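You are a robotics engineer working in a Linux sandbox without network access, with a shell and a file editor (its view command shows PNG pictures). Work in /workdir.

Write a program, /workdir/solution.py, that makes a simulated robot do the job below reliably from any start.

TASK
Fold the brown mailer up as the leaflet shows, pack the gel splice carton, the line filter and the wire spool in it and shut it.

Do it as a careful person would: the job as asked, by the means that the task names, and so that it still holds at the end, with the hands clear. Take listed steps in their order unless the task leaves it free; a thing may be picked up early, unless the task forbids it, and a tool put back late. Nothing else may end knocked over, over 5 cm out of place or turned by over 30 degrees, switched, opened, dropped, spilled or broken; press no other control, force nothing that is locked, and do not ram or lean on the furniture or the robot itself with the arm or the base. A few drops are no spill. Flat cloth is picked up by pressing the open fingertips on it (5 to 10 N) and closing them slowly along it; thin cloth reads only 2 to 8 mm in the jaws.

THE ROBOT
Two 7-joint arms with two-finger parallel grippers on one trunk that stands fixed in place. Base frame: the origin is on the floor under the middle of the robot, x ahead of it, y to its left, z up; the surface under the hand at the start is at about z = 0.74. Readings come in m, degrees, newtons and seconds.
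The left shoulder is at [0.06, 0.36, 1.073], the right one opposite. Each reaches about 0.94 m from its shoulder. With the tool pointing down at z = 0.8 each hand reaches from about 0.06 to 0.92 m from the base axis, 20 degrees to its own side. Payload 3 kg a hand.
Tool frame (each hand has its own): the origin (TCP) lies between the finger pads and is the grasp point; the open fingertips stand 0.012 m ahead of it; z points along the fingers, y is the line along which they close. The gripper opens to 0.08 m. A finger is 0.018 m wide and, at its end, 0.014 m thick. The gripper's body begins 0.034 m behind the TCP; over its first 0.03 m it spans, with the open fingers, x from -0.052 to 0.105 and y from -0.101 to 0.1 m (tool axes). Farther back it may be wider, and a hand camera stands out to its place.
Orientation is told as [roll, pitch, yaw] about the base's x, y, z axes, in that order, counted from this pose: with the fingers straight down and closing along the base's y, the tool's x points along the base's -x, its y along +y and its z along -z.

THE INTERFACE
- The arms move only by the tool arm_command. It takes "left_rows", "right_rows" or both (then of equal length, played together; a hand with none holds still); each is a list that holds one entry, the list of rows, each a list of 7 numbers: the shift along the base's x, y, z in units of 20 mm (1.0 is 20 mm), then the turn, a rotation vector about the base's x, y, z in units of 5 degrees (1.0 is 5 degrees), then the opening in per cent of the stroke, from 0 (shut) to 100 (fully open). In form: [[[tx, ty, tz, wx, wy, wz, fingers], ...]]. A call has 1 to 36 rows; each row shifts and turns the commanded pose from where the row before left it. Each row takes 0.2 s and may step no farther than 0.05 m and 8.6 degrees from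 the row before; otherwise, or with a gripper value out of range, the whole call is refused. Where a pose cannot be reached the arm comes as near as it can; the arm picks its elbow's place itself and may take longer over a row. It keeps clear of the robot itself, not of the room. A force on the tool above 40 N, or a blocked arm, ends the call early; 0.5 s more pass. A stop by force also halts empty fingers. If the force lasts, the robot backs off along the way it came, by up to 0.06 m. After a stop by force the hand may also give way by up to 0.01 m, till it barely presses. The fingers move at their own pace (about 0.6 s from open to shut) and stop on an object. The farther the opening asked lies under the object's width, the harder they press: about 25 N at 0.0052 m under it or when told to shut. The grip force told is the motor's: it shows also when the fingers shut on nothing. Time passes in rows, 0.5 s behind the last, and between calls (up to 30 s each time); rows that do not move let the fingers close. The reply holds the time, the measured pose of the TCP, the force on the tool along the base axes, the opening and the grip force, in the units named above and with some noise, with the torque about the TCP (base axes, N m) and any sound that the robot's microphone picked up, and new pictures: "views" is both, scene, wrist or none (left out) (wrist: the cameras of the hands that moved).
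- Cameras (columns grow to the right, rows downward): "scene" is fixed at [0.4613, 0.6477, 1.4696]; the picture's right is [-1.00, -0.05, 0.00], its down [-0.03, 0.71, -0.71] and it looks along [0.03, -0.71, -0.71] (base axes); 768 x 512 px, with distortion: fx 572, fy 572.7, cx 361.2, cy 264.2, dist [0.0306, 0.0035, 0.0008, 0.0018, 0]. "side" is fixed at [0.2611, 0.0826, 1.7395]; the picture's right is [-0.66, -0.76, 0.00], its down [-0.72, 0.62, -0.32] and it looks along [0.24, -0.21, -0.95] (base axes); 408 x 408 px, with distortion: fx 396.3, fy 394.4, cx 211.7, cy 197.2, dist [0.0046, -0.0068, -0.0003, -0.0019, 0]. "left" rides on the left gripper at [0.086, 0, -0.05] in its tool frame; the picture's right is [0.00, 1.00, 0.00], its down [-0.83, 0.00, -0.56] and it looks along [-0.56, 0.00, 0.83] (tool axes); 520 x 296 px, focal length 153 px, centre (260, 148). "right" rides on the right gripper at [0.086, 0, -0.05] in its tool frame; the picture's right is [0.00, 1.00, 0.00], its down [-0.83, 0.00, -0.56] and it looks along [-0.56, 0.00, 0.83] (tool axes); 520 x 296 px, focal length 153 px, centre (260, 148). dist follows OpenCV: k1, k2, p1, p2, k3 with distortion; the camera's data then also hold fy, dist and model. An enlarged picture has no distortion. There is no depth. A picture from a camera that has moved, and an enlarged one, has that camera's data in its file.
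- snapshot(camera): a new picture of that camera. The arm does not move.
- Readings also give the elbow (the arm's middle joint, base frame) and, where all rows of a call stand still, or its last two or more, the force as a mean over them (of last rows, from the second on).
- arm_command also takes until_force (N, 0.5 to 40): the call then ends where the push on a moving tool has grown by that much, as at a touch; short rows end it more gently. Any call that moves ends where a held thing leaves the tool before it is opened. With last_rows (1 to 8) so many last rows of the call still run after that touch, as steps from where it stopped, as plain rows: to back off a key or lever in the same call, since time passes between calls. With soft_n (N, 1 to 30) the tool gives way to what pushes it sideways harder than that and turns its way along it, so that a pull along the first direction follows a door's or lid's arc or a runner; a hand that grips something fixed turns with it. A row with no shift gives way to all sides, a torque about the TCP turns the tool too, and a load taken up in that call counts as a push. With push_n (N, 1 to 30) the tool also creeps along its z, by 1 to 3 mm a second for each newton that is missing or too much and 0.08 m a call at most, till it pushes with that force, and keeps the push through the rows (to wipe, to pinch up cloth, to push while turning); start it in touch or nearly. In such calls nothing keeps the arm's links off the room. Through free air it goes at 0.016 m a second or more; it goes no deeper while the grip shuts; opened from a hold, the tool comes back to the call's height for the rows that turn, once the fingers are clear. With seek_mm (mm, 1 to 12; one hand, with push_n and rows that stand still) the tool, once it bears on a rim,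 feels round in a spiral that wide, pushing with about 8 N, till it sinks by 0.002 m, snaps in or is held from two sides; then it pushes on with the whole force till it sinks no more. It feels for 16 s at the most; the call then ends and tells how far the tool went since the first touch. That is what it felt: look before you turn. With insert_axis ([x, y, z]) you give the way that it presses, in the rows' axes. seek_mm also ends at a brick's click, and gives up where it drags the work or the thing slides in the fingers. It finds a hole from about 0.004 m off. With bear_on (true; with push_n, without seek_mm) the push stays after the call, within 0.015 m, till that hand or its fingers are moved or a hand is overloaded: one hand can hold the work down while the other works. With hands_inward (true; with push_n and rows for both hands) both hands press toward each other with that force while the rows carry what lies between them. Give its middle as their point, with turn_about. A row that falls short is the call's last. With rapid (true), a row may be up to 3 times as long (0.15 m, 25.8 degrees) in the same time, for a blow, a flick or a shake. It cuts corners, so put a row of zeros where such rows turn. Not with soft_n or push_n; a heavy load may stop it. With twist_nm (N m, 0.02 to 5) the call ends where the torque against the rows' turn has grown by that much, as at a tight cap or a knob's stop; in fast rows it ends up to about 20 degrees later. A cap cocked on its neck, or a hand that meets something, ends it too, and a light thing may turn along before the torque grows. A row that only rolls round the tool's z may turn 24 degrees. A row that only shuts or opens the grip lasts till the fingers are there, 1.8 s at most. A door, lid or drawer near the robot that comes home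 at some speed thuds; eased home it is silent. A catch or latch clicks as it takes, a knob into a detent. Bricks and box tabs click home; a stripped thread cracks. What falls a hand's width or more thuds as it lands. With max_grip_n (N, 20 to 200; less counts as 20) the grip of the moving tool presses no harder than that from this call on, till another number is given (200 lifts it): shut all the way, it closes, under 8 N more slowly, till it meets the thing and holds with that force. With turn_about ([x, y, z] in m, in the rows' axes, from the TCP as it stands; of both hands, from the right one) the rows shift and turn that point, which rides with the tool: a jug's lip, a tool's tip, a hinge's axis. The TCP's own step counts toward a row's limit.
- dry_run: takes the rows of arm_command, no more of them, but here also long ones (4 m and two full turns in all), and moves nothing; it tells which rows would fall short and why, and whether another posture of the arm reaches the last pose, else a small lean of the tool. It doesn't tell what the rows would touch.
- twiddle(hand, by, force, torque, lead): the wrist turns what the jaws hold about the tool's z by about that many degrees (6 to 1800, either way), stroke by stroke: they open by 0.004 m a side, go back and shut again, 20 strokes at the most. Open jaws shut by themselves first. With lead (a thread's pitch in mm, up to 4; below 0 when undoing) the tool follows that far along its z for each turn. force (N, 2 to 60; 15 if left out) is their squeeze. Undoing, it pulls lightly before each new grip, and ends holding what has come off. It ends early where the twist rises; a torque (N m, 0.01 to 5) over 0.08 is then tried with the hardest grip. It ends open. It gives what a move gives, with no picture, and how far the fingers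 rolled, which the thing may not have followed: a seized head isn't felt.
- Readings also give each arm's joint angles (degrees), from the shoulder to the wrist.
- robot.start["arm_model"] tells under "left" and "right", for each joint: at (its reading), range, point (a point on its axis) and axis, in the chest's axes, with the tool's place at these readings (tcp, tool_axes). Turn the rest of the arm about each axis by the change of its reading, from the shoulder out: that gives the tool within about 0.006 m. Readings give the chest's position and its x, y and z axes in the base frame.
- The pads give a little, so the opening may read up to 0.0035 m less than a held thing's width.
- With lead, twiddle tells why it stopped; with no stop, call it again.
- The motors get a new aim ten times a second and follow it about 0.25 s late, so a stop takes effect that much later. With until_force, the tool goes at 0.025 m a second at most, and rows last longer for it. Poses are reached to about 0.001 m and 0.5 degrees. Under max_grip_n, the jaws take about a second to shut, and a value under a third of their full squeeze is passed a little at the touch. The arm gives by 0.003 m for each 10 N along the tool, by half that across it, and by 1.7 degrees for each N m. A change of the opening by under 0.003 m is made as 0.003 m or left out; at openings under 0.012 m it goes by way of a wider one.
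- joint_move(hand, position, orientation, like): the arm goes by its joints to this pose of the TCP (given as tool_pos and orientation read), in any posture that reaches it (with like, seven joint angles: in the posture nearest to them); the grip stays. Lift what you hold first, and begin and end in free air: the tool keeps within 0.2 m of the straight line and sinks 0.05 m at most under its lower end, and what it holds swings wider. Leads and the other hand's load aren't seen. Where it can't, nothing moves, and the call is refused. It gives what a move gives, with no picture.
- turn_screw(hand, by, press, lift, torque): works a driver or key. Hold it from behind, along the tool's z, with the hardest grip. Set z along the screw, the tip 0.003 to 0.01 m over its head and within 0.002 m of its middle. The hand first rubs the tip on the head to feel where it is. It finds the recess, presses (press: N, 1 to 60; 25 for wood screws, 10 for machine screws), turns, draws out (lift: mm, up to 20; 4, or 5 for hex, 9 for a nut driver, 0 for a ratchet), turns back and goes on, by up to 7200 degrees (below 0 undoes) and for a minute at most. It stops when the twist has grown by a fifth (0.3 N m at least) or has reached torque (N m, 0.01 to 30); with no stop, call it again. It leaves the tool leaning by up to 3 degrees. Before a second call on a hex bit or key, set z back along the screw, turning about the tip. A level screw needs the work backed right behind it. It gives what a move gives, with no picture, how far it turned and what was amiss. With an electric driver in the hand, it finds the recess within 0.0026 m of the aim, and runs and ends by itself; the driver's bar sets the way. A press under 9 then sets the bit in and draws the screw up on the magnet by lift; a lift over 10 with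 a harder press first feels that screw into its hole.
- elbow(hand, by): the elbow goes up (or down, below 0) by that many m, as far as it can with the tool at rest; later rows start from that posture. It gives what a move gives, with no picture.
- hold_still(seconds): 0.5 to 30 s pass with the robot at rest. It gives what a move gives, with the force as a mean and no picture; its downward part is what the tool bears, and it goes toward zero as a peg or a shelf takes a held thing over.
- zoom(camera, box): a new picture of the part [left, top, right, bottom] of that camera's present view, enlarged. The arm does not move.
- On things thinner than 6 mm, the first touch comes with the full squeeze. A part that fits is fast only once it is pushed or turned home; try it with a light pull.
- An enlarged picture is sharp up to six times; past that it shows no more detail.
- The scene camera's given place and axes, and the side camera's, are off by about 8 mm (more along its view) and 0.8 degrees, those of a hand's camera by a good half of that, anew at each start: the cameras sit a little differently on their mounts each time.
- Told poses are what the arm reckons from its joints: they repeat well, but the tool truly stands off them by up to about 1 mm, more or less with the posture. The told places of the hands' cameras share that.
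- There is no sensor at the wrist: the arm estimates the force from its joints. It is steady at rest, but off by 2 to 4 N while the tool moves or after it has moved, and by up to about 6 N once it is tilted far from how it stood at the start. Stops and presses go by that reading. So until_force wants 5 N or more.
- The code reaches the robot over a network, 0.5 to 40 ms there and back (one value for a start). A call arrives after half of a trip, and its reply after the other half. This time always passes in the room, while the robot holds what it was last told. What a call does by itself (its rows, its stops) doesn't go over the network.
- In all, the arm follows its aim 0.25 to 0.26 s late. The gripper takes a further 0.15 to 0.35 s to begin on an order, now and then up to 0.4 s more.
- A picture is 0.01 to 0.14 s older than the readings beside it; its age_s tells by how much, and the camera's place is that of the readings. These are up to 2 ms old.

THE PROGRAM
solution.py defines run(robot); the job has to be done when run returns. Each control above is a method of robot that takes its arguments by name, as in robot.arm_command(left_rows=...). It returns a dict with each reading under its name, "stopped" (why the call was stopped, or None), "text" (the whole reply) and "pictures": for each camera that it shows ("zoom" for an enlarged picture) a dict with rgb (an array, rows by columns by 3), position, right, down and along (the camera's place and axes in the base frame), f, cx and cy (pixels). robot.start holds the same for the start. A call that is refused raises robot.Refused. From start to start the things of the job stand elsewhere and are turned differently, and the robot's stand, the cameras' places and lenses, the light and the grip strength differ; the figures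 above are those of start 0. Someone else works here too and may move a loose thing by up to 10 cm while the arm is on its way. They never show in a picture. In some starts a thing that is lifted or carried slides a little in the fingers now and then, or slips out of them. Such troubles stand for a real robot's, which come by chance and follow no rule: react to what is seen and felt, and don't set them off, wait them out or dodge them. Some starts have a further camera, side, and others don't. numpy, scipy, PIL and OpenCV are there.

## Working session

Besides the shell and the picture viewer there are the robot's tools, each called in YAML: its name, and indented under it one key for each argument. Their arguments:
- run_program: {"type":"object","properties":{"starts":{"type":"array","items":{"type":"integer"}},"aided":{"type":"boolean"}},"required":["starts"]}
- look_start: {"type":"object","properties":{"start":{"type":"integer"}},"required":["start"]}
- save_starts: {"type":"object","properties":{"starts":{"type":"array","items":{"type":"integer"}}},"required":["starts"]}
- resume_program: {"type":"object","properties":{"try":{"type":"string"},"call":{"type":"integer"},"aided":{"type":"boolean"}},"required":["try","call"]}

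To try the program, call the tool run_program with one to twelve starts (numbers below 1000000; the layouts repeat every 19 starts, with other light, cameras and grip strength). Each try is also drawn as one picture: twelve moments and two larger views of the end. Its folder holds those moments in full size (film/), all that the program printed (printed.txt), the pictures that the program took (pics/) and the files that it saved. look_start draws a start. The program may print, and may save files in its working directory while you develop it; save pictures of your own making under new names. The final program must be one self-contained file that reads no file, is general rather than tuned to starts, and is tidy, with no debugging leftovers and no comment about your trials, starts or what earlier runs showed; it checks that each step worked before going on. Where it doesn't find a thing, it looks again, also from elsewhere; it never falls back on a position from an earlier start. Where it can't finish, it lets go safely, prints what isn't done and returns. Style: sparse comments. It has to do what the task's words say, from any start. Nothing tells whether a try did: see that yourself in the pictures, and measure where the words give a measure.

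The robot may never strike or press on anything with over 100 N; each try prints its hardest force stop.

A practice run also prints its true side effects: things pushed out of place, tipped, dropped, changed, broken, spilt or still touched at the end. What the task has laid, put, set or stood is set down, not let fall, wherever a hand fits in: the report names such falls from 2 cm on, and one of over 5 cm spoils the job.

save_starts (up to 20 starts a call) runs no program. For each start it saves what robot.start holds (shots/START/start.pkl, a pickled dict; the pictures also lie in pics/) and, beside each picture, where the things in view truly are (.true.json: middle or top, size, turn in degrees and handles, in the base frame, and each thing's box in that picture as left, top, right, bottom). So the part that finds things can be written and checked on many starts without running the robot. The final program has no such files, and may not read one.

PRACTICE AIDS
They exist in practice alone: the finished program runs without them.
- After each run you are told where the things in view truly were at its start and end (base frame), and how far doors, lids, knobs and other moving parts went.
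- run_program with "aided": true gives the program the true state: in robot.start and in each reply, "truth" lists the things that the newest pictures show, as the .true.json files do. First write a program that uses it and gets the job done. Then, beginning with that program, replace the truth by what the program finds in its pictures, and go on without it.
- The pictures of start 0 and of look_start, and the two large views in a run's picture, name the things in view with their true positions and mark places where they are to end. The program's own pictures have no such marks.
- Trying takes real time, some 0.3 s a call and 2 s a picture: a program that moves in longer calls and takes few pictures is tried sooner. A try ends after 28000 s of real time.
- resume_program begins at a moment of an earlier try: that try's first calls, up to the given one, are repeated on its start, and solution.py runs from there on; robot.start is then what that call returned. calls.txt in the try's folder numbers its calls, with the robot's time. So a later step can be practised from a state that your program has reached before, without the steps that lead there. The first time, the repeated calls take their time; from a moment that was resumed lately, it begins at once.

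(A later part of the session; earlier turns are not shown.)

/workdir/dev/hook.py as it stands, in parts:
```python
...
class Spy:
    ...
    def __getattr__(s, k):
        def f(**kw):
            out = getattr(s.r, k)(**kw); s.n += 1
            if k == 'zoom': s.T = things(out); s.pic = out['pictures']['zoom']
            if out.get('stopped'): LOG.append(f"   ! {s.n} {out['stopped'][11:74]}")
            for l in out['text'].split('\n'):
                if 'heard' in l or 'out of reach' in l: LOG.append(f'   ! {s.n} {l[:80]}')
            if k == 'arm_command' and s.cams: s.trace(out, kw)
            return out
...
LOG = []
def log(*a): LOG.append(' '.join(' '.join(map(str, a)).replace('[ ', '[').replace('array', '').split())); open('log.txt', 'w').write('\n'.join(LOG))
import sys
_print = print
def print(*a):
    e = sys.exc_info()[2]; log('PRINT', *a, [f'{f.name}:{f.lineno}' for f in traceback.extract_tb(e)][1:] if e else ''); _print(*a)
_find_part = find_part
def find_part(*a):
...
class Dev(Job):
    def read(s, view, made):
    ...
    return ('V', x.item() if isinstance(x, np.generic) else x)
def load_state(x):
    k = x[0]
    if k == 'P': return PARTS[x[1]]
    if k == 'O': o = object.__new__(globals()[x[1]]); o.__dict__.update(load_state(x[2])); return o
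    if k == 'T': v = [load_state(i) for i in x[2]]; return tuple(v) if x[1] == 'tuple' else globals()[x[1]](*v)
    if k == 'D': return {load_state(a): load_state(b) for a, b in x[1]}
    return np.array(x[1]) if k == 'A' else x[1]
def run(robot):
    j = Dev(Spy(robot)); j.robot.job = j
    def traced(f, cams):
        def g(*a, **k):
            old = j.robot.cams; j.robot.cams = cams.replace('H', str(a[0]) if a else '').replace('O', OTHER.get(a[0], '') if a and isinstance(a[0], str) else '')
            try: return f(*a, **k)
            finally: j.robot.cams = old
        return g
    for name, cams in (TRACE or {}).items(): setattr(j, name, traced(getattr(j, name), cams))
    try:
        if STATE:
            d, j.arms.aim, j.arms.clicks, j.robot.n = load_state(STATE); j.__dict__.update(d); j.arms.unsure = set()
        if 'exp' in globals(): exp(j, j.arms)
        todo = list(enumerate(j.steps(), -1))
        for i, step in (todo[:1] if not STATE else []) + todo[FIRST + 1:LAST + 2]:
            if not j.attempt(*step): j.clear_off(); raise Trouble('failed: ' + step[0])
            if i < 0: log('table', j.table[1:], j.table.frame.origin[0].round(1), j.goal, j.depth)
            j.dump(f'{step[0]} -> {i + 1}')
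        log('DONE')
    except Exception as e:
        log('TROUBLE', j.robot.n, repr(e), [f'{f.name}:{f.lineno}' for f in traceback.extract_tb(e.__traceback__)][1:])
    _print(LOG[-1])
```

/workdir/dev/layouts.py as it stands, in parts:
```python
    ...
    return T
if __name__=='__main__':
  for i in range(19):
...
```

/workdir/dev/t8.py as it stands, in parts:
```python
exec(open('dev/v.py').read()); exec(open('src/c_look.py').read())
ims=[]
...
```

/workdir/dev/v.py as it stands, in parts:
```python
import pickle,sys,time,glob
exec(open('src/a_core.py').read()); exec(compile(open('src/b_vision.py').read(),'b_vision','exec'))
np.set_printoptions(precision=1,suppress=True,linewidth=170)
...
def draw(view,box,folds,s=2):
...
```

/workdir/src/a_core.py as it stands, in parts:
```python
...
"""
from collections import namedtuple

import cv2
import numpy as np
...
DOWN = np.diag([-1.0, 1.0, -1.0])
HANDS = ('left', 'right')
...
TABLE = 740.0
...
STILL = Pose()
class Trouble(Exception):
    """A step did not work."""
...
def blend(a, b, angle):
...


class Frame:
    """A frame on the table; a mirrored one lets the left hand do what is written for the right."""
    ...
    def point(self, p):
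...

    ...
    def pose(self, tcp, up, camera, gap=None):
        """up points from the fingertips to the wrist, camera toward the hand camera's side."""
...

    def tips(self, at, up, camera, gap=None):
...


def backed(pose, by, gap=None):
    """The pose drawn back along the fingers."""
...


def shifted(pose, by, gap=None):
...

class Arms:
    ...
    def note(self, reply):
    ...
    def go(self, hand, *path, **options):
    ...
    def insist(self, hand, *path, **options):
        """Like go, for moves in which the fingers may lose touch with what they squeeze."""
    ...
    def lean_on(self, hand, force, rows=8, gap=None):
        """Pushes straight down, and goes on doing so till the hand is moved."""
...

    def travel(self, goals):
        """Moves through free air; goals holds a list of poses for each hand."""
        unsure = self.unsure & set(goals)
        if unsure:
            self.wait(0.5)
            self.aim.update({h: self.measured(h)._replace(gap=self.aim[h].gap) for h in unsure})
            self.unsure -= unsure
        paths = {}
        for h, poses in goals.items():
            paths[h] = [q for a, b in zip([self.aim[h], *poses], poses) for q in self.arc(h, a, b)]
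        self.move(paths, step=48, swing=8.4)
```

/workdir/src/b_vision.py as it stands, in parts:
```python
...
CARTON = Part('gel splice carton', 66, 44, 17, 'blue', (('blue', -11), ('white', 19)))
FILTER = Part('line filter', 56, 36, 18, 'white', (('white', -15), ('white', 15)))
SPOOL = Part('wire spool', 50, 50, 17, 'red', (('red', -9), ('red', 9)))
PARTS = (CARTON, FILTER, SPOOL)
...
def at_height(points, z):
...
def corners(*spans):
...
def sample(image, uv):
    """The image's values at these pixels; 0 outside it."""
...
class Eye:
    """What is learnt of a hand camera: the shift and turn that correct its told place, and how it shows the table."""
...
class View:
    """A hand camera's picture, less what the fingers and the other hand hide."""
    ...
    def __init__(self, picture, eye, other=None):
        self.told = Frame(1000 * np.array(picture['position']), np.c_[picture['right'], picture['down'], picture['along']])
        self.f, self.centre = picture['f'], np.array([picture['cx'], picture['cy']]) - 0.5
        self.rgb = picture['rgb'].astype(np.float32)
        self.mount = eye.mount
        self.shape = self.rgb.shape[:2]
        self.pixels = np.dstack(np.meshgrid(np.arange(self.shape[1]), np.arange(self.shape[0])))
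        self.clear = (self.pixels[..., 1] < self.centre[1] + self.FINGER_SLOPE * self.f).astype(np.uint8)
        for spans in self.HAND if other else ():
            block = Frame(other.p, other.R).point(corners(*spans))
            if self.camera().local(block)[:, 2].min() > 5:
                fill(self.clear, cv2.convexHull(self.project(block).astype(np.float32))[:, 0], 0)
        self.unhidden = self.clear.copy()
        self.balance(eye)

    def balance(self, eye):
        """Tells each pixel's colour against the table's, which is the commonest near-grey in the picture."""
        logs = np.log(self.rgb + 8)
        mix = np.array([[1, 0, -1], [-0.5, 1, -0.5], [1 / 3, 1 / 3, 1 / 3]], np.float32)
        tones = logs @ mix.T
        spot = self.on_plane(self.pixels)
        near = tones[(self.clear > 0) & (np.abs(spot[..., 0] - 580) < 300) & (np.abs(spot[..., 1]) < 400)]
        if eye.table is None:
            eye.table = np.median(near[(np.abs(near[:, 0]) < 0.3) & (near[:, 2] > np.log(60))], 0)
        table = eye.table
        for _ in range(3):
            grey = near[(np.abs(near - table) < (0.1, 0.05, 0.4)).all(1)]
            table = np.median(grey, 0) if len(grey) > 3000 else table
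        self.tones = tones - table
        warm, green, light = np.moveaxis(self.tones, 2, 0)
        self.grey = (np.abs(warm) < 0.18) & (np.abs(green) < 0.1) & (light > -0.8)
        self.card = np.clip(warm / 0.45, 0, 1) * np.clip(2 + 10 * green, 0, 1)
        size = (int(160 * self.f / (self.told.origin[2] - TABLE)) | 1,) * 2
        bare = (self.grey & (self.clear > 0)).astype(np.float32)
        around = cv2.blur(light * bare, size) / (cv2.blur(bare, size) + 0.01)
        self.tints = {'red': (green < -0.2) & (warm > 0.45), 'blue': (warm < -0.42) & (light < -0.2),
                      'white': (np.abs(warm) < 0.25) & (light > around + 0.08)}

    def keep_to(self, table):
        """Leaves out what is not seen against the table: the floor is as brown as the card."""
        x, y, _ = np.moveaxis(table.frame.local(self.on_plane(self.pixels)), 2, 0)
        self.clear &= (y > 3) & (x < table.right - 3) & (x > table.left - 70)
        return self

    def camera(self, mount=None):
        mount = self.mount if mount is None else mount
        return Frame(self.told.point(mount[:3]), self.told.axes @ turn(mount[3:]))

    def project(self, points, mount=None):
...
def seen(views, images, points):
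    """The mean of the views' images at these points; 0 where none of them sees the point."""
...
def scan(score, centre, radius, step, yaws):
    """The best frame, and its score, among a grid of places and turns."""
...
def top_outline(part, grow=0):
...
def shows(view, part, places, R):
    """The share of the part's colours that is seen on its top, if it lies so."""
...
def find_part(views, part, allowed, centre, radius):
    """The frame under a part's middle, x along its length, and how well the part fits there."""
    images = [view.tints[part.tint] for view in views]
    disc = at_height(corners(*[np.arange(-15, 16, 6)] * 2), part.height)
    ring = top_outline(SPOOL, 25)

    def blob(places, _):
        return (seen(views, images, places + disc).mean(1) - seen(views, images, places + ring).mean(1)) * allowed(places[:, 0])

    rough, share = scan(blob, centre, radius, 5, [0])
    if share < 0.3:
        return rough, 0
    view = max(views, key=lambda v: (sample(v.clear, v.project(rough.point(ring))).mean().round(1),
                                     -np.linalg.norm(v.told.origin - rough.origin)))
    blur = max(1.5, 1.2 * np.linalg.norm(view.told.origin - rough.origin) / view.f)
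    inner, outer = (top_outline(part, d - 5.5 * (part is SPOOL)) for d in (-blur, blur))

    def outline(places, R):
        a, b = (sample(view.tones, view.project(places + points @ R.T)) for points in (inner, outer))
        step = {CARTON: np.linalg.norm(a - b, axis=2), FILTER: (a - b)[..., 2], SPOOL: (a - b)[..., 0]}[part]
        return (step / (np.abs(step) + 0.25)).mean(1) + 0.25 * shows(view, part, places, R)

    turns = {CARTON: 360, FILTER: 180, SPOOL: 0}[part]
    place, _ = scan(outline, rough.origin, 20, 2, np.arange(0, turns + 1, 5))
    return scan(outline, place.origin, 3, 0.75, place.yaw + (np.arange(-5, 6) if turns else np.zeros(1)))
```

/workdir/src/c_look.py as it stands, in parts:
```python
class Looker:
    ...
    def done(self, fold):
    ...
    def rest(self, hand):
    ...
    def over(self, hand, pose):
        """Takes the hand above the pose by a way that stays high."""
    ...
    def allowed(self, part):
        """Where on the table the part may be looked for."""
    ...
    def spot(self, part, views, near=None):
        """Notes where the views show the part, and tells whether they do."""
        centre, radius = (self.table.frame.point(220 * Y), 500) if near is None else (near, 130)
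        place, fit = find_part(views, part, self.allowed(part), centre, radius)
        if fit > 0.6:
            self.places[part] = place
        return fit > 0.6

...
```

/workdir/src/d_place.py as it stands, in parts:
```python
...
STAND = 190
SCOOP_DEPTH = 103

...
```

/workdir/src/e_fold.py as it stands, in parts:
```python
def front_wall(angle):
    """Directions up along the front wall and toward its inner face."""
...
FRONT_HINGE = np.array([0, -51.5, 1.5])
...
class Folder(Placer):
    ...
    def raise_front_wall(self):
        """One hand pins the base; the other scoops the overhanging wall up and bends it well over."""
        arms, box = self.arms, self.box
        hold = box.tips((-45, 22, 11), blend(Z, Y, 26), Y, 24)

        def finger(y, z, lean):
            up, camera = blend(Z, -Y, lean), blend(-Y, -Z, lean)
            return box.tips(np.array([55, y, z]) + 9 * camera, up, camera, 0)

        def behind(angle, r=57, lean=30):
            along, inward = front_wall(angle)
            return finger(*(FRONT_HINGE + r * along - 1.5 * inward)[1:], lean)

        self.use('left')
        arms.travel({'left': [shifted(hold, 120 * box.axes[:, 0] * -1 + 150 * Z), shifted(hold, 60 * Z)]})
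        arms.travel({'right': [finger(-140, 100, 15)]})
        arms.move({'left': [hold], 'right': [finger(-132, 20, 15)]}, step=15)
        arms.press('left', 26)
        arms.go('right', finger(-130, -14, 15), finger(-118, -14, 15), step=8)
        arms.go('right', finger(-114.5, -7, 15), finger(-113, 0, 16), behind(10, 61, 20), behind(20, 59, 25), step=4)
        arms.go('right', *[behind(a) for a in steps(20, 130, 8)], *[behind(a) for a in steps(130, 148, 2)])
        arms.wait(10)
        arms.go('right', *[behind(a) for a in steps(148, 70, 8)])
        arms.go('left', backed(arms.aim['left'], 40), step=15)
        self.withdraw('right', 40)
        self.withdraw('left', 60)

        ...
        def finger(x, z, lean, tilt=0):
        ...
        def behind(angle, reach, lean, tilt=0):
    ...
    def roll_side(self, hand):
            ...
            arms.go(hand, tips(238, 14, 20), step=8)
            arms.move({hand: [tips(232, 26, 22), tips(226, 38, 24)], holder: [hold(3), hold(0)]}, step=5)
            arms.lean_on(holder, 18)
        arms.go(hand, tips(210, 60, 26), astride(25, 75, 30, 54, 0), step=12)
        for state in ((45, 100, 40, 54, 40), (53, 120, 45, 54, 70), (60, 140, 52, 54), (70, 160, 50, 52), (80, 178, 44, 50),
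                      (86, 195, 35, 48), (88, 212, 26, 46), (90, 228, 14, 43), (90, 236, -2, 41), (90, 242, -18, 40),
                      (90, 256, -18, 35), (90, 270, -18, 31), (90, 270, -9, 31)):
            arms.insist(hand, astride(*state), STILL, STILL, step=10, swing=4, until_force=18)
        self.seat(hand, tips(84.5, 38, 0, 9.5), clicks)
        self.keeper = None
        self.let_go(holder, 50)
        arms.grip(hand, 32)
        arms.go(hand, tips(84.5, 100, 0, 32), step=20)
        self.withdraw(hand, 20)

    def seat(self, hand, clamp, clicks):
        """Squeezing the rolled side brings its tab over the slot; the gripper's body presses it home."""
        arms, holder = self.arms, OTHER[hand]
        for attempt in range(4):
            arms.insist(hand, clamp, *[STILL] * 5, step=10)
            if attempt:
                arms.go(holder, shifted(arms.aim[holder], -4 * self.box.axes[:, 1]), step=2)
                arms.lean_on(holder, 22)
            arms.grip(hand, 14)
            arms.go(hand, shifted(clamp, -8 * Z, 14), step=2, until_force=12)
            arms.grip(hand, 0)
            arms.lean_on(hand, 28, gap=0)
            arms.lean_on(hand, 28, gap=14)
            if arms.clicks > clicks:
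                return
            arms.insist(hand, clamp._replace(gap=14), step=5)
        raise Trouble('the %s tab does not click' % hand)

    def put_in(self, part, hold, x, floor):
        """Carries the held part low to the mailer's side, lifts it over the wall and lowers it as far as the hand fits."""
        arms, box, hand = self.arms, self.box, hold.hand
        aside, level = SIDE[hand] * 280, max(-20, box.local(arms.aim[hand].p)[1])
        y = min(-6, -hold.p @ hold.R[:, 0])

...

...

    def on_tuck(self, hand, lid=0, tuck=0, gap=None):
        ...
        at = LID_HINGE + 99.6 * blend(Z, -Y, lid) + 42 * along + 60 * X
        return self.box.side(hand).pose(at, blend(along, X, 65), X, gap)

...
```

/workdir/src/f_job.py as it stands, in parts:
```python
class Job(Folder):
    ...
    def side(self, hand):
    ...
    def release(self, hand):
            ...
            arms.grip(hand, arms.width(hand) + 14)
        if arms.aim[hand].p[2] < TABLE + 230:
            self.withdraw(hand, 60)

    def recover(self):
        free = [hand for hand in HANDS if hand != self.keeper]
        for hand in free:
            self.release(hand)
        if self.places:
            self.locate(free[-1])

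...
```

View /workdir/out/s.png

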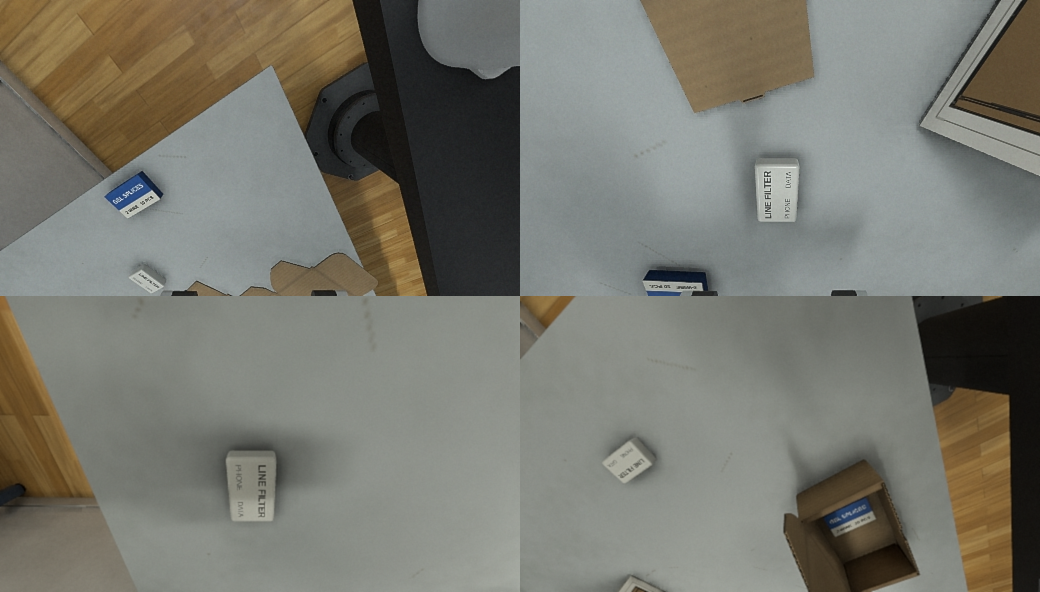

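```bash
cd /workdir && cat runs/061_start6/pics/046_zoom.json; echo; cat > dev/fs.py <<'EOF'
import re,json,os
exec(open('dev/v.py').read())
src=open('dev/hook.py').read(); exec(src[src.index('def load_state'):src.index('def run(')])
def cases(part,runs=('055','061')):
    for d in sorted(sum([glob.glob(f'runs/{r}_*') for r in runs],[])):
        zs=[int(l.split()[0]) for l in open(d+'/calls.txt') if 'zoom' in l]; pics=sorted(glob.glob(d+'/pics/*zoom.png'))
        if len(zs)!=len(pics): print('skip',d); continue
        st=load_state(eval(open(sorted(glob.glob(d+'/state*.txt'))[0]).read()))[0]
        L=[]
        for l in open(d+'/log.txt'):
            m=re.match(r'(\d+) spot '+part.name+r' (.*)',l)
            if m: n=[float(x) for x in re.findall(r'-?\d+\.?\d*',m[2])]; L.append((int(m[1]),np.array(n[:2])-n[-2:] if len(n)>=5 else None))
        for i,(n,t) in enumerate(L):
            if n<15: continue
            ts=[x for _,x in L[i:] if x is not None]+[x for _,x in L[::-1] if x is not None]
            f=pics[zs.index(n)]; j=json.load(open(f[:-3]+'json')); j['rgb']=cv2.imread(f)[...,::-1]
            hand='right' if j['position'][1]<0 else 'left'
            v=View(j,st['eyes'][hand]).keep_to(st['table']); t=np.r_[ts[0],TABLE]
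            if sample(v.clear,v.project(t[None]+15*Z))[0]>0.9: yield d[5:],n,v,t
if __name__=='__main__':
    I=[];seen_=set()
    for d,n,v,t in cases(FILTER):
        key=(d,tuple((v.told.origin/30).round()))
        if key in seen_: continue
        seen_.add(key)
        p,q=find_part([v],FILTER,lambda P:np.ones(len(P)),t,130)
        e=np.linalg.norm(p.origin-t); 
        g=np.dstack(np.broadcast_arrays(*np.meshgrid(np.arange(-50,50,.9),np.arange(-50,50,.9)),18))+t
        im=np.ascontiguousarray(sample(v.rgb,v.project(g))[...,::-1].astype('u1'))
        o=(p.point(top_outline(FILTER))-t)[:,:2]
        for a in o: cv2.circle(im,tuple(int(round((x+50)/.9)) for x in a),0,(0,0,255),-1)
        cv2.putText(im,'%.2f e%.0f'%(q,e),(2,11),0,.38,(255,0,0) if q>.6 and e<4 else (0,0,255)); cv2.putText(im,'%s.%s %d'%(d[1:3],d[9:],v.told.origin[2]-TABLE),(2,108),0,.35,(0,0,0)); I.append(im)
    while len(I)%11: I.append(I[0]*0)
    cv2.imwrite('out/s.png',np.vstack([np.hstack(I[i:i+11]) for i in range(0,len(I),11)])); print(len(I))
EOF
python3 dev/fs.py
```

```text
{"position": [0.6406, -0.1436, 0.926], "right": [0.9978, 0.0655, 0.003], "down": [0.0525, -0.8252, 0.5623], "along": [0.0394, -0.561, -0.8269], "f": 226.8, "cx": 260.0, "cy": 219.0, "age_s": 0.052}
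44
```

View /workdir/out/s.png

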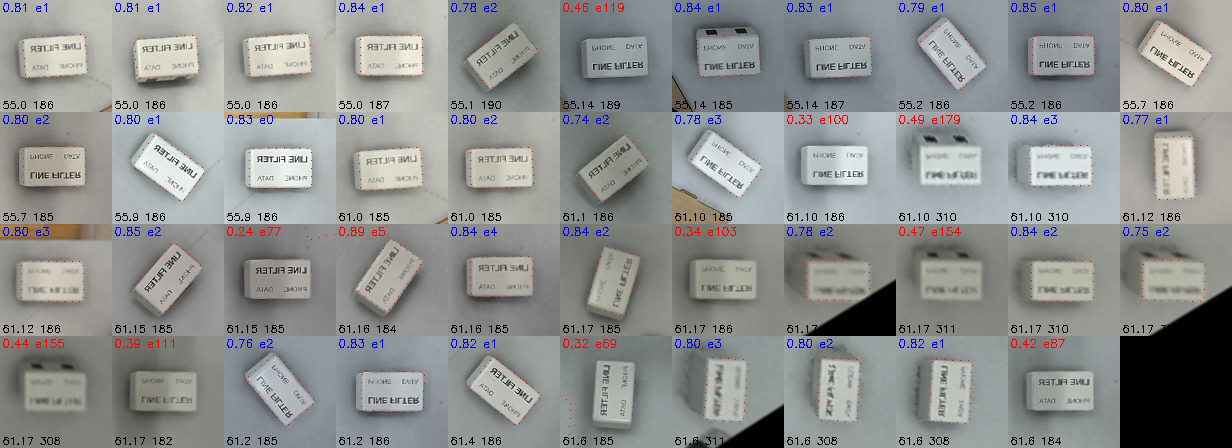

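```bash
cd /workdir && python3 - <<'EOF'
def sub(path, old, new):
    s = open(path).read()
    assert s.count(old) == 1, (path, s.count(old), old[:60])
    open(path, 'w').write(s.replace(old, new))
B='src/b_vision.py'
sub(B, """        size = (int(160 * self.f / (self.told.origin[2] - TABLE)) | 1,) * 2
        bare = (self.grey & (self.clear > 0)).astype(np.float32)
        around = cv2.blur(light * bare, size) / (cv2.blur(bare, size) + 0.01)
        self.tints = {'red': (green < -0.2) & (warm > 0.45), 'blue': (warm < -0.42) & (light < -0.2),
                      'white': (np.abs(warm) < 0.25) & (light > around + 0.08)}
""", """        self.tints = {'red': (green < -0.2) & (warm > 0.45), 'blue': (warm < -0.42) & (light < -0.2),
                      'white': (np.abs(warm) < 0.25) & self.labelled(light.astype(np.float32))}

    def labelled(self, light):
        \"\"\"A white label is lighter than the table around it; in the hand's shadow only its print shows.\"\"\"
        def window(mm):
            return np.ones((max(3, int(mm * self.f / (self.told.origin[2] - TABLE)) | 1),) * 2, np.uint8)

        bare, size = (self.grey & (self.clear > 0)).astype(np.float32), window(160).shape
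        around = cv2.blur(light * bare, size) / (cv2.blur(bare, size) + 0.01)
        strokes = cv2.morphologyEx(cv2.GaussianBlur(light, (0, 0), 0.7), cv2.MORPH_BLACKHAT, window(10)) > 0.1
        return (light > around + 0.08) | (cv2.dilate(strokes.astype(np.uint8), window(10)) > 0)
""")
sub(B, '''"""The frame under a part's middle, x along its length, and how well the part fits there."""
    images = [view.tints[part.tint] for view in views]
    disc = at_height(corners(*[np.arange(-15, 16, 6)] * 2), part.height)
    ring = top_outline(SPOOL, 25)

    def blob(places, _):
        return (seen(views, images, places + disc).mean(1) - seen(views, images, places + ring).mean(1)) * allowed(places[:, 0])

    rough, share = scan(blob, centre, radius, 5, [0])
    if share < 0.3:
        return rough, 0
    view = max(views, key=lambda v: (sample(v.clear, v.project(rough.point(ring))).mean().round(1),
                                     -np.linalg.norm(v.told.origin - rough.origin)))
    blur = max(1.5, 1.2 * np.linalg.norm(view.told.origin - rough.origin) / view.f)
''', '''"""The frame under a part's middle, x along its length, and how well the part fits there."""
    images = [view.tints[part.tint] for view in views]
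    disc = at_height(corners(*[np.arange(-15, 16, 6)] * 2), part.height)
    ring = top_outline(SPOOL, 25)
    places = centre + at_height(corners(*[np.arange(-radius, radius + 1, 5)] * 2), 0)
    inside, around = (seen(views, images, places[:, None] + points).mean(1) for points in (disc, ring))
    share = (inside - around) * allowed(places)
    found = [(None, 0)]
    while share.max() > 0.3 and len(found) < 5:
        rough = places[share.argmax()]
        view = max(views, key=lambda v: (sample(v.clear, v.project(rough + ring)).mean().round(1), -np.linalg.norm(v.told.origin - rough)))
        found.append(fit_part(view, part, rough))
        share *= np.linalg.norm(places - rough, axis=1) > 40
    return max(found, key=lambda f: f[1])


def fit_part(view, part, rough):
    blur = max(1.5, 1.2 * np.linalg.norm(view.told.origin - rough) / view.f)
''')
sub(B, "scan(outline, rough.origin, 20, 2,", "scan(outline, rough, 20, 2,")
s=open('dev/fs.py').read()
s=s.replace("        e=np.linalg.norm(p.origin-t); \n","        p=p or Frame(t+99*X,np.eye(3)); e=np.linalg.norm(p.origin-t); _,q2=find_part([v],FILTER,lambda P:(np.linalg.norm(P-t,axis=1)>60)&(np.linalg.norm(P-CP(v),axis=1)>36),t,200)\n").replace("'%.2f e%.0f'%(q,e)","'%.2f e%.0f f%.2f'%(q,e,q2)")
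s=s.replace("if __name__","def CP(v):\n    p,q=find_part([v],CARTON,lambda P:np.ones(len(P)),np.array([550,-200,TABLE]),300); return p.origin if q>.5 else np.zeros(3)\nif __name__")
open('dev/fs.py','w').write(s)
EOF
time python3 dev/fs.py
```

```text
44
real	0m39.628s
user	0m38.560s
sys	0m0.814s
```

View /workdir/out/s.png

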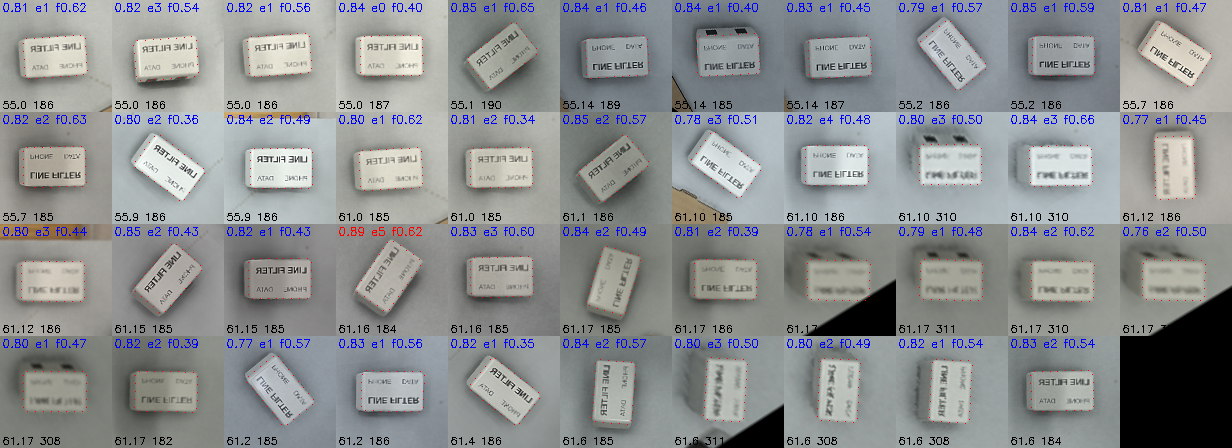

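```bash
cd /workdir && cat > dev/fs2.py <<'EOF'
exec(open('dev/fs.py').read().split("if __name__")[0]); exec(open('src/c_look.py').read())
for d in sorted(glob.glob('runs/055_*')+glob.glob('runs/061_*')):
    st=load_state(eval(open(sorted(glob.glob(d+'/state*.txt'))[0]).read()))[0]; L=object.__new__(Looker); L.__dict__.update(st); old=L.places; L.places={}
    V=[]
    for f,h in zip(sorted(glob.glob(d+'/pics/*zoom.png'))[:2],HANDS):
        j=json.load(open(f[:-3]+'json')); j['rgb']=cv2.imread(f)[...,::-1]; V.append(View(j,st['eyes'][h]).keep_to(st['table']))
    o=[]
    for p in PARTS:
        pl,q=find_part(V,p,L.allowed(p),L.table.frame.point(220*Y),500); L.places[p]=pl
        _,q2=find_part(V,p,lambda P:L.allowed(p)(P)&(np.linalg.norm(P-pl.origin,axis=1)>60),L.table.frame.point(220*Y),500)
        o.append('%.2f/%.2f e%.0f'%(q,q2,np.linalg.norm(pl.origin-old[p].origin)))
    print(d[5:],*o,sep='  ')
EOF
python3 dev/fs2.py; for p in carton spool; do grep -h "spot.*$p" runs/061_*/log.txt | grep -oE "\] 0\.[0-9]+ " | sort | head -3 | tr '\n' ' '; done; grep "^1[0-3] \|table" runs/061_start16/log.txt runs/061_start2/log.txt | cut -c1-120
```

```text
055_start0  0.95/0.00 e0  0.88/0.42 e0  0.95/0.00 e0
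055_start1  0.99/0.00 e0  0.87/0.57 e0  0.96/0.00 e0
055_start11  0.91/0.00 e1  0.87/0.58 e0  0.97/0.00 e0
055_start14  1.03/0.00 e1  0.93/0.49 e0  0.98/0.00 e0
055_start2  1.03/0.00 e0  0.90/0.48 e0  0.97/0.00 e0
055_start3  0.90/0.00 e1  0.92/0.52 e0  0.91/0.00 e0
055_start5  0.99/0.00 e0  0.89/0.58 e0  0.99/0.00 e0
055_start7  0.96/0.00 e0  0.86/0.63 e0  0.91/0.00 e0
055_start8  1.01/0.00 e0  0.92/0.63 e1  0.92/0.00 e0
055_start9  0.99/0.00 e0  0.90/0.66 e0  0.92/0.00 e0
061_start0  0.95/0.00 e0  0.88/0.42 e0  0.95/0.00 e0
061_start1  0.99/0.00 e2  0.86/0.45 e0  0.96/0.00 e0
061_start10  0.97/0.00 e0  0.84/0.46 e0  0.92/0.00 e0
061_start12  0.82/0.00 e0  0.76/0.58 e0  0.90/0.00 e0
061_start13  0.95/0.00 e0  0.87/0.50 e0  0.98/0.00 e0
061_start15  0.99/0.00 e0  0.90/0.57 e0  0.94/0.00 e0
061_start16  0.96/0.00 e0  0.82/0.46 e0  0.92/0.00 e0
061_start17  0.94/0.00 e0  0.88/0.45 e1  0.94/0.00 e0
061_start2  1.04/0.00 e0  0.91/0.48 e1  0.95/0.00 e0
061_start3  0.90/0.00 e0  0.92/0.45 e1  0.91/0.00 e0
061_start4  0.95/0.00 e2  0.91/0.41 e0  0.96/0.00 e0
061_start6  0.96/0.00 e0  0.84/0.49 e0  0.96/0.00 e0
] 0.82  ] 0.86  ] 0.86  ] 0.9  ] 0.91  ] 0.92  runs/061_start16/log.txt:13 spot gel splice carton [402.4 -168.9] 0.96 [-1.6 -2.9]
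runs/061_start16/log.txt:13 spot line filter [593.9 -59.1] 0.82 [-1.1 -3.1]
runs/061_start16/log.txt:13 spot wire spool [583.9 328.6] 0.92 [1.9 -2.4]
runs/061_start16/log.txt:table (-436, 308) 233.2 (-25+103j) 170.0
runs/061_start2/log.txt:13 spot gel splice carton [495.8 -336.3] 1.04 [0.8 -1.3]
runs/061_start2/log.txt:13 spot line filter [490.6 -258.3] 0.9 [1.6 0.7]
runs/061_start2/log.txt:13 spot wire spool [594.3 190.4] 0.95 [1.3 0.4]
runs/061_start2/log.txt:table (-332, 412) 387.3 (5+103j) 78.0
```

```bash
cd /workdir && cat > dev/t9.py <<'EOF'
exec(open('dev/v.py').read())
import re,json
src=open('dev/hook.py').read(); exec(src[src.index('def load_state'):src.index('def run(')])
I=[]
for d,n in (('061_start16',73),('061_start2',136)):
    pic,mount,clear,o,ax,folds,T=pickle.load(open(f'runs/{d}/v{n:03d}.pkl','rb')); st=load_state(eval(open(sorted(glob.glob(f'runs/{d}/state*.txt'))[0]).read()))[0]
    e=Eye(); e.mount=mount; v=View(pic,e); im=draw(v,Frame(o,ax),folds,1)
    im=cv2.rotate(im,cv2.ROTATE_180)
    for p in v.project(st['table'].frame.point(at_height(corners(np.arange(-450,450,15),[0]),0))): cv2.circle(im,tuple(int(round(a)) for a in p),1,(255,0,0),-1)
    I.append(im)
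cv2.imwrite('out/s.png',np.hstack(I))
EOF
python3 dev/t9.py; for f in runs/061_*/log.txt; do grep -B4 -m1 "front=" $f | grep seen | head -1 | cut -c1-70; done
```

```text
56 seen [ 1.9 110.7] 1.6 a0.97 m21 err [0.1 0.5] 0.6
30 seen [-25.4 127. ] -11.0 a0.99 m60 err [0.2 -0.7] -0.1
79 seen [-53.6 105.7] -1.1 a0.98 m42 err [-1. -0.5] -0.4
83 seen [-17.8 97.7] -9.8 a0.98 m25 err [0.2 -1.6] 0.4
39 seen [13.6 111.6] 3.5 a1.00 m36 err [0.6 0.7] -0.5
47 seen [-76.1 108.4] -21.0 a0.98 m9 err [1.7 -0.2] -0.3
69 seen [-15.2 91.2] 2.3 a0.98 m51 err [0.7 -0.8] 0.3
157 seen [ 4.5 111.3] 0.7 a0.98 m412 err [0.3 1.6] -0.2
70 seen [-39.7 135.6] -2.4 a0.99 m42 err [1.2 -0.8] -0.3
47 seen [-9.2 98. ] 0.7 a0.87 m165 err [-0.5 -0.8] -0.1
```

View /workdir/out/s.png

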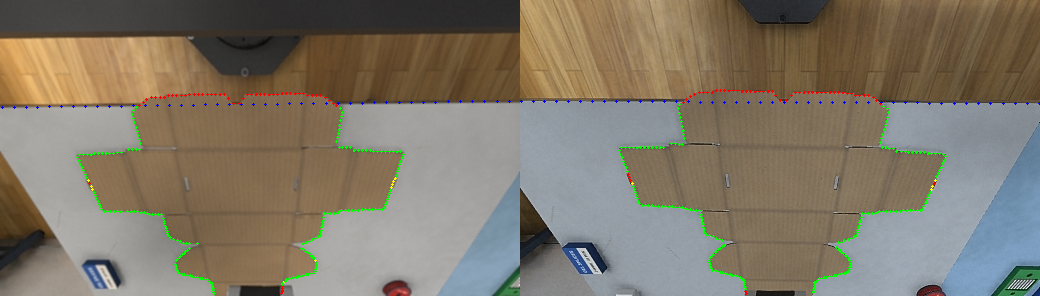

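```bash
cd /workdir && tail -22 runs/061_start16/log.txt | cut -c1-120; grep -h -B3 "raise the front wall ->" runs/061_*/log.txt | grep -v "^--\|##\|!" | cut -c1-80; ls runs/061_start16/film
```

```text
push left (-302+135j) (-23+103j) 1
73 seen [-23.6 106.6] -0.1 a0.97 m165 err [0.4 -1. ] -0.7
   ! 77 row 5 (left hand): the force on the tool changed by as much as 
91 seen [-23.5 108. ] -0.2 a0.96 m951 err [0.5 -0.5] -0.7
PRINT raise the front wall: the front fold does not hold ['front:1319', 'expect:716']
93 seen [-22.4 108.9] 0.7 a0.97 m220 err [1.7 0.3] 0.1
push right (4+406j) (-23+103j) 0
102 seen [-22.4 96.9] 0.2 a0.97 m92 err [2.6 -1.7] 0.7
push right (227+123j) (-30+98j) 1
110 seen [-28.8 99. ] 0.4 a0.99 m80 err [1.2 -1.6] -0.1
   ! 115 row 6 (left hand): the force on the tool changed by as much as 
129 seen [-29.5 100.3] -0.3 a0.96 m657 err [0.5 -1.2] -0.9
PRINT raise the front wall: the front fold does not hold ['front:1319', 'expect:716']
131 seen [-28. 100.4] 0.6 a0.97 m109 err [2. -1.1] 0.1
   ! 136 row 4 (left hand): the force on the tool changed by as much as 
150 seen [-28. 101.6] -0.1 a0.95 m638 err [1. -0.9] -0.7
PRINT raise the front wall: the front fold does not hold ['front:1319', 'expect:716']
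152 seen [-27.1 101.7] 0.8 a0.97 m113 err [1.9 -0.8] 0.2
   ! 157 row 6 (left hand): the force on the tool changed by as much as 
171 seen [-28.1 102.6] -0.2 a0.96 m687 err [-0.1 -1. ] -0.7
PRINT raise the front wall: the front fold does not hold ['front:1319', 'expect:716']
TROUBLE 171 Trouble('failed: raise the front wall') []
65 seen [-0.4 101. ] -0.3 a0.98 m48 err [-1.3 -1.2] -0.3
84 seen [ 1.3 106.5] 1.4 a0.99 m48 err [-0.6 0.3] 0.3 front=83/83
38 seen [-13.3 105.6] 0.9 a0.97 m67 err [-1. -0.2] -0.3
56 seen [-11.5 110.4] 2.7 a0.99 m400 err [-0.2 -1.4] -0.5 front=83/83
87 seen [-26.3 105.9] 0.6 a0.96 m127 err [-0.8 0.6] -0.7
106 seen [-23.7 110.4] 2.2 a0.97 m33 err [-0.1 0.1] -0.1 front=84/84
92 seen [15.1 103.9] -0.8 a0.97 m137 err [-1.2 0.7] -0.6
110 seen [17.3 108.4] 0.3 a0.93 m1224 err [-1. 0.2] -0.5 front=85/84
48 seen [ 9. 106.2] -0.4 a0.99 m60 err [0.9 2.3] -0.4
67 seen [10.4 108.4] 0.5 a0.93 m1322 err [0.4 0.5] -0.5 front=86/85
56 seen [-4.7 102.9] -1.3 a0.97 m100 err [0.9 -0.6] -0.6
75 seen [-2.7 106.4] -0.4 a0.98 m45 err [1.9 -1.1] -0.7 front=84/83
78 seen [-19.3 104.8] 0.1 a0.99 m54 err [-1.4 -0.1] 0.2
96 seen [-17.5 109.6] 1.4 a0.99 m39 err [-1.6 -0.3] -0.6 front=84/84
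166 seen [ 3.1 107.6] -1.3 a0.97 m154 err [0.8 1. ] -0.1
185 seen [ 3.9 111.4] -0.4 a0.98 m1210 err [-0.4 0.8] -0.3 front=84/84
78 seen [-37.6 98.6] 0.5 a0.99 m12 err [-0.7 -0.8] -0.4
97 seen [-35. 105.1] 2.5 a0.97 m1622 err [-0.1 -0.3] -0.4 front=83/82
56 seen [7.6 99.9] 0.0 a0.95 m412 err [-0.7 -0.7] 0.2
74 seen [11.2 105.9] 1.6 a0.95 m575 err [0.8 0.2] -0.2 front=83/83
00_0s.png
01_20s.png
02_46s.png
03_66s.png
04_85s.png
05_106s.png
06_144s.png
07_172s.png
08_202s.png
09_241s.png
10_311s.png
11_364s.png
```

```bash
cd /workdir && cat > dev/ed.py <<'EOF'
def sub(path, old, new):
    s = open(path).read()
    assert s.count(old) == 1, (path, s.count(old), old[:60])
    open(path, 'w').write(s.replace(old, new))
def between(path, a, b, new):
    s = open(path).read()
    i = s.index(a); j = s.index(b, i) if b else len(s)
    open(path, 'w').write(s[:i] + new + s[j:])
A, B, C, D, E, F = ['src/%s.py' % n for n in ('a_core', 'b_vision', 'c_look', 'd_place', 'e_fold', 'f_job')]
H = 'dev/hook.py'
EOF
python3 - <<'EOF'
exec(open('dev/ed.py').read())
sub(C, """        if fit > 0.6:
            self.places[part] = place
        return fit > 0.6""", """        if fit > 0.7:
            self.places[part] = place
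        return fit > 0.7""")
sub(D, "SCOOP_DEPTH = 103", "SCOOP_DEPTH = 101")
sub(E, """        def behind(angle, r=57, lean=30):
            along, inward = front_wall(angle)
            return finger(*(FRONT_HINGE + r * along - 1.5 * inward)[1:], lean)
""", """        def behind(angle):
            along, inward = front_wall(angle)
            return finger(*(FRONT_HINGE + 57 * along - 1.5 * inward)[1:])
""")
sub(E, "def finger(y, z, lean):\n            up, camera = blend(Z, -Y, lean)", "def finger(y, z, lean=30):\n            up, camera = blend(Z, -Y, lean)")
sub(E, """        arms.go('right', finger(-130, -14, 15), finger(-118, -14, 15), step=8)
        arms.go('right', finger(-114.5, -7, 15), finger(-113, 0, 16), behind(10, 61, 20), behind(20, 59, 25), step=4)
""", """        arms.go('right', finger(-126, -19), finger(-109, -19), step=8, swing=4)
        arms.go('right', finger(-109, -2), behind(20), step=4)
""")
between(E, "    def seat(", "    def put_in(", '''    def seat(self, hand, clamp, clicks):
        """A light squeeze on the rolled side brings its tab over the slot; the gripper's body presses it home."""
        arms = self.arms
        for _ in range(3):
            if self.keeper and arms.clicks == clicks:
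                # The base creeps forward under the leaning lid, which lifts the back ear into the way.
                arms.insist(hand, clamp._replace(gap=0), *[STILL] * 4, step=10)
                clamp = shifted(clamp, 6 * self.box.axes[:, 1])
                arms.insist(hand, clamp._replace(gap=0), step=2)
            arms.insist(hand, clamp._replace(gap=7.5), *[STILL] * 5, step=10)
            for gap in (7.5, 5):
                for force, rows, opening in ((18, 8, gap), (28, 6, gap), (12, 3, gap), (12, 5, 14)):
                    arms.lean_on(hand, force, rows, opening)
                if arms.clicks > clicks:
                    return arms.lean_on(hand, 28)
            arms.insist(hand, clamp._replace(gap=14), step=5)
        raise Trouble('the %s tab does not click' % hand)

''')
sub(E, "self.seat(hand, tips(84.5, 38, 0, 9.5), clicks)", "self.seat(hand, tips(84.5, 38, 0), clicks)")
sub(E, "return self.box.side(hand).pose(at, blend(along, X, 65), X, gap)", "return self.box.side(hand).pose(at, blend(along, X, 80 if self.done(hand + ' wing') else 65), X, gap)")
sub(A, '''    def travel(self, goals):
        """Moves through free air; goals holds a list of poses for each hand."""
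''', '''    def unwind(self, hand, pose):
        """Goes to the pose by the joints, in a posture like the first."""
        angles = Rotation.from_matrix(pose.R @ DOWN).as_euler('xyz', degrees=True)
        like = [*self.robot.start[hand + '_joint angles'][:6], self.last[hand + '_joint angles'][6]]
        with suppress(self.robot.Refused):
            self.note(self.robot.joint_move(hand=hand, position=(pose.p / 1000).tolist(), orientation=angles.tolist(), like=like))
            self.unsure.add(hand)

    def travel(self, goals):
        """Moves through free air; goals holds a list of poses for each hand."""
        for h in goals:
            wound = np.abs(self.last[h + '_joint angles'])[[0, 2, 4]].max() > 100
            if wound and self.aim[h].p[2] > TABLE + 235:
                self.unwind(h, self.aim[h])
''')
sub(A, "from collections import namedtuple\n", "from collections import namedtuple\nfrom contextlib import suppress\n")
between(F, "        if arms.aim[hand].p[2] < TABLE + 230:", "    def recover(", '''        if arms.aim[hand].p[2] < TABLE + 230:
            with suppress(Trouble):
                arms.go(hand, backed(arms.aim[hand], 60), step=20)
        try:
            self.over(hand, self.rest(hand))
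        except Trouble:
            arms.unwind(hand, self.rest(hand))

''')
sub(H, "if 'heard' in l or 'out of reach' in l: LOG.append(f'   ! {s.n} {l[:80]}')", "if 'heard' in l or 'out of reach' in l: LOG.append(f'   ! {s.n} {l[:300]}')\n            if k == 'joint_move': log('   joint_move', s.n, kw['hand'], s.job.arms.last[kw['hand'] + '_joint angles'], out[kw['hand'] + '_joint angles'])\n            if k in ('arm_command', 'joint_move'): open('joints.txt', 'a').write(repr((s.n, [f.name for f in traceback.extract_stack()][-7:-1], out['left_joint angles'], out['right_joint angles'])) + '\\n')")
sub(H, "            out = getattr(s.r, k)(**kw); s.n += 1\n", "            try: out = getattr(s.r, k)(**kw); s.n += 1\n            except s.Refused as e: log('   REFUSED', s.n, k, str(e)[:200]); raise\n")
EOF
TRACE="{'seat':'H'}" dev/mk 0 11; python3 -c "
import pickle,glob
d=pickle.load(open(sorted(glob.glob('shots/*/start.pkl'))[0],'rb')); print([k for k in d], d['left_joint angles'])"
```

```text
undefined exp run

['stopped', 'text', 'time_s', 'left_tool_pos', 'left_orientation', 'left_contact_force', 'left_ft_torque', 'left_width', 'left_grasp_force', 'left_joint angles', 'left_elbow', 'right_tool_pos', 'right_orientation', 'right_contact_force', 'right_ft_torque', 'right_width', 'right_grasp_force', 'right_joint angles', 'right_elbow', 'chest position', 'chest axes', 'pictures', 'arm_model'] [11.7, 7.8, 6.3, 119.0, -1.1, 53.2, 18.6]
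```

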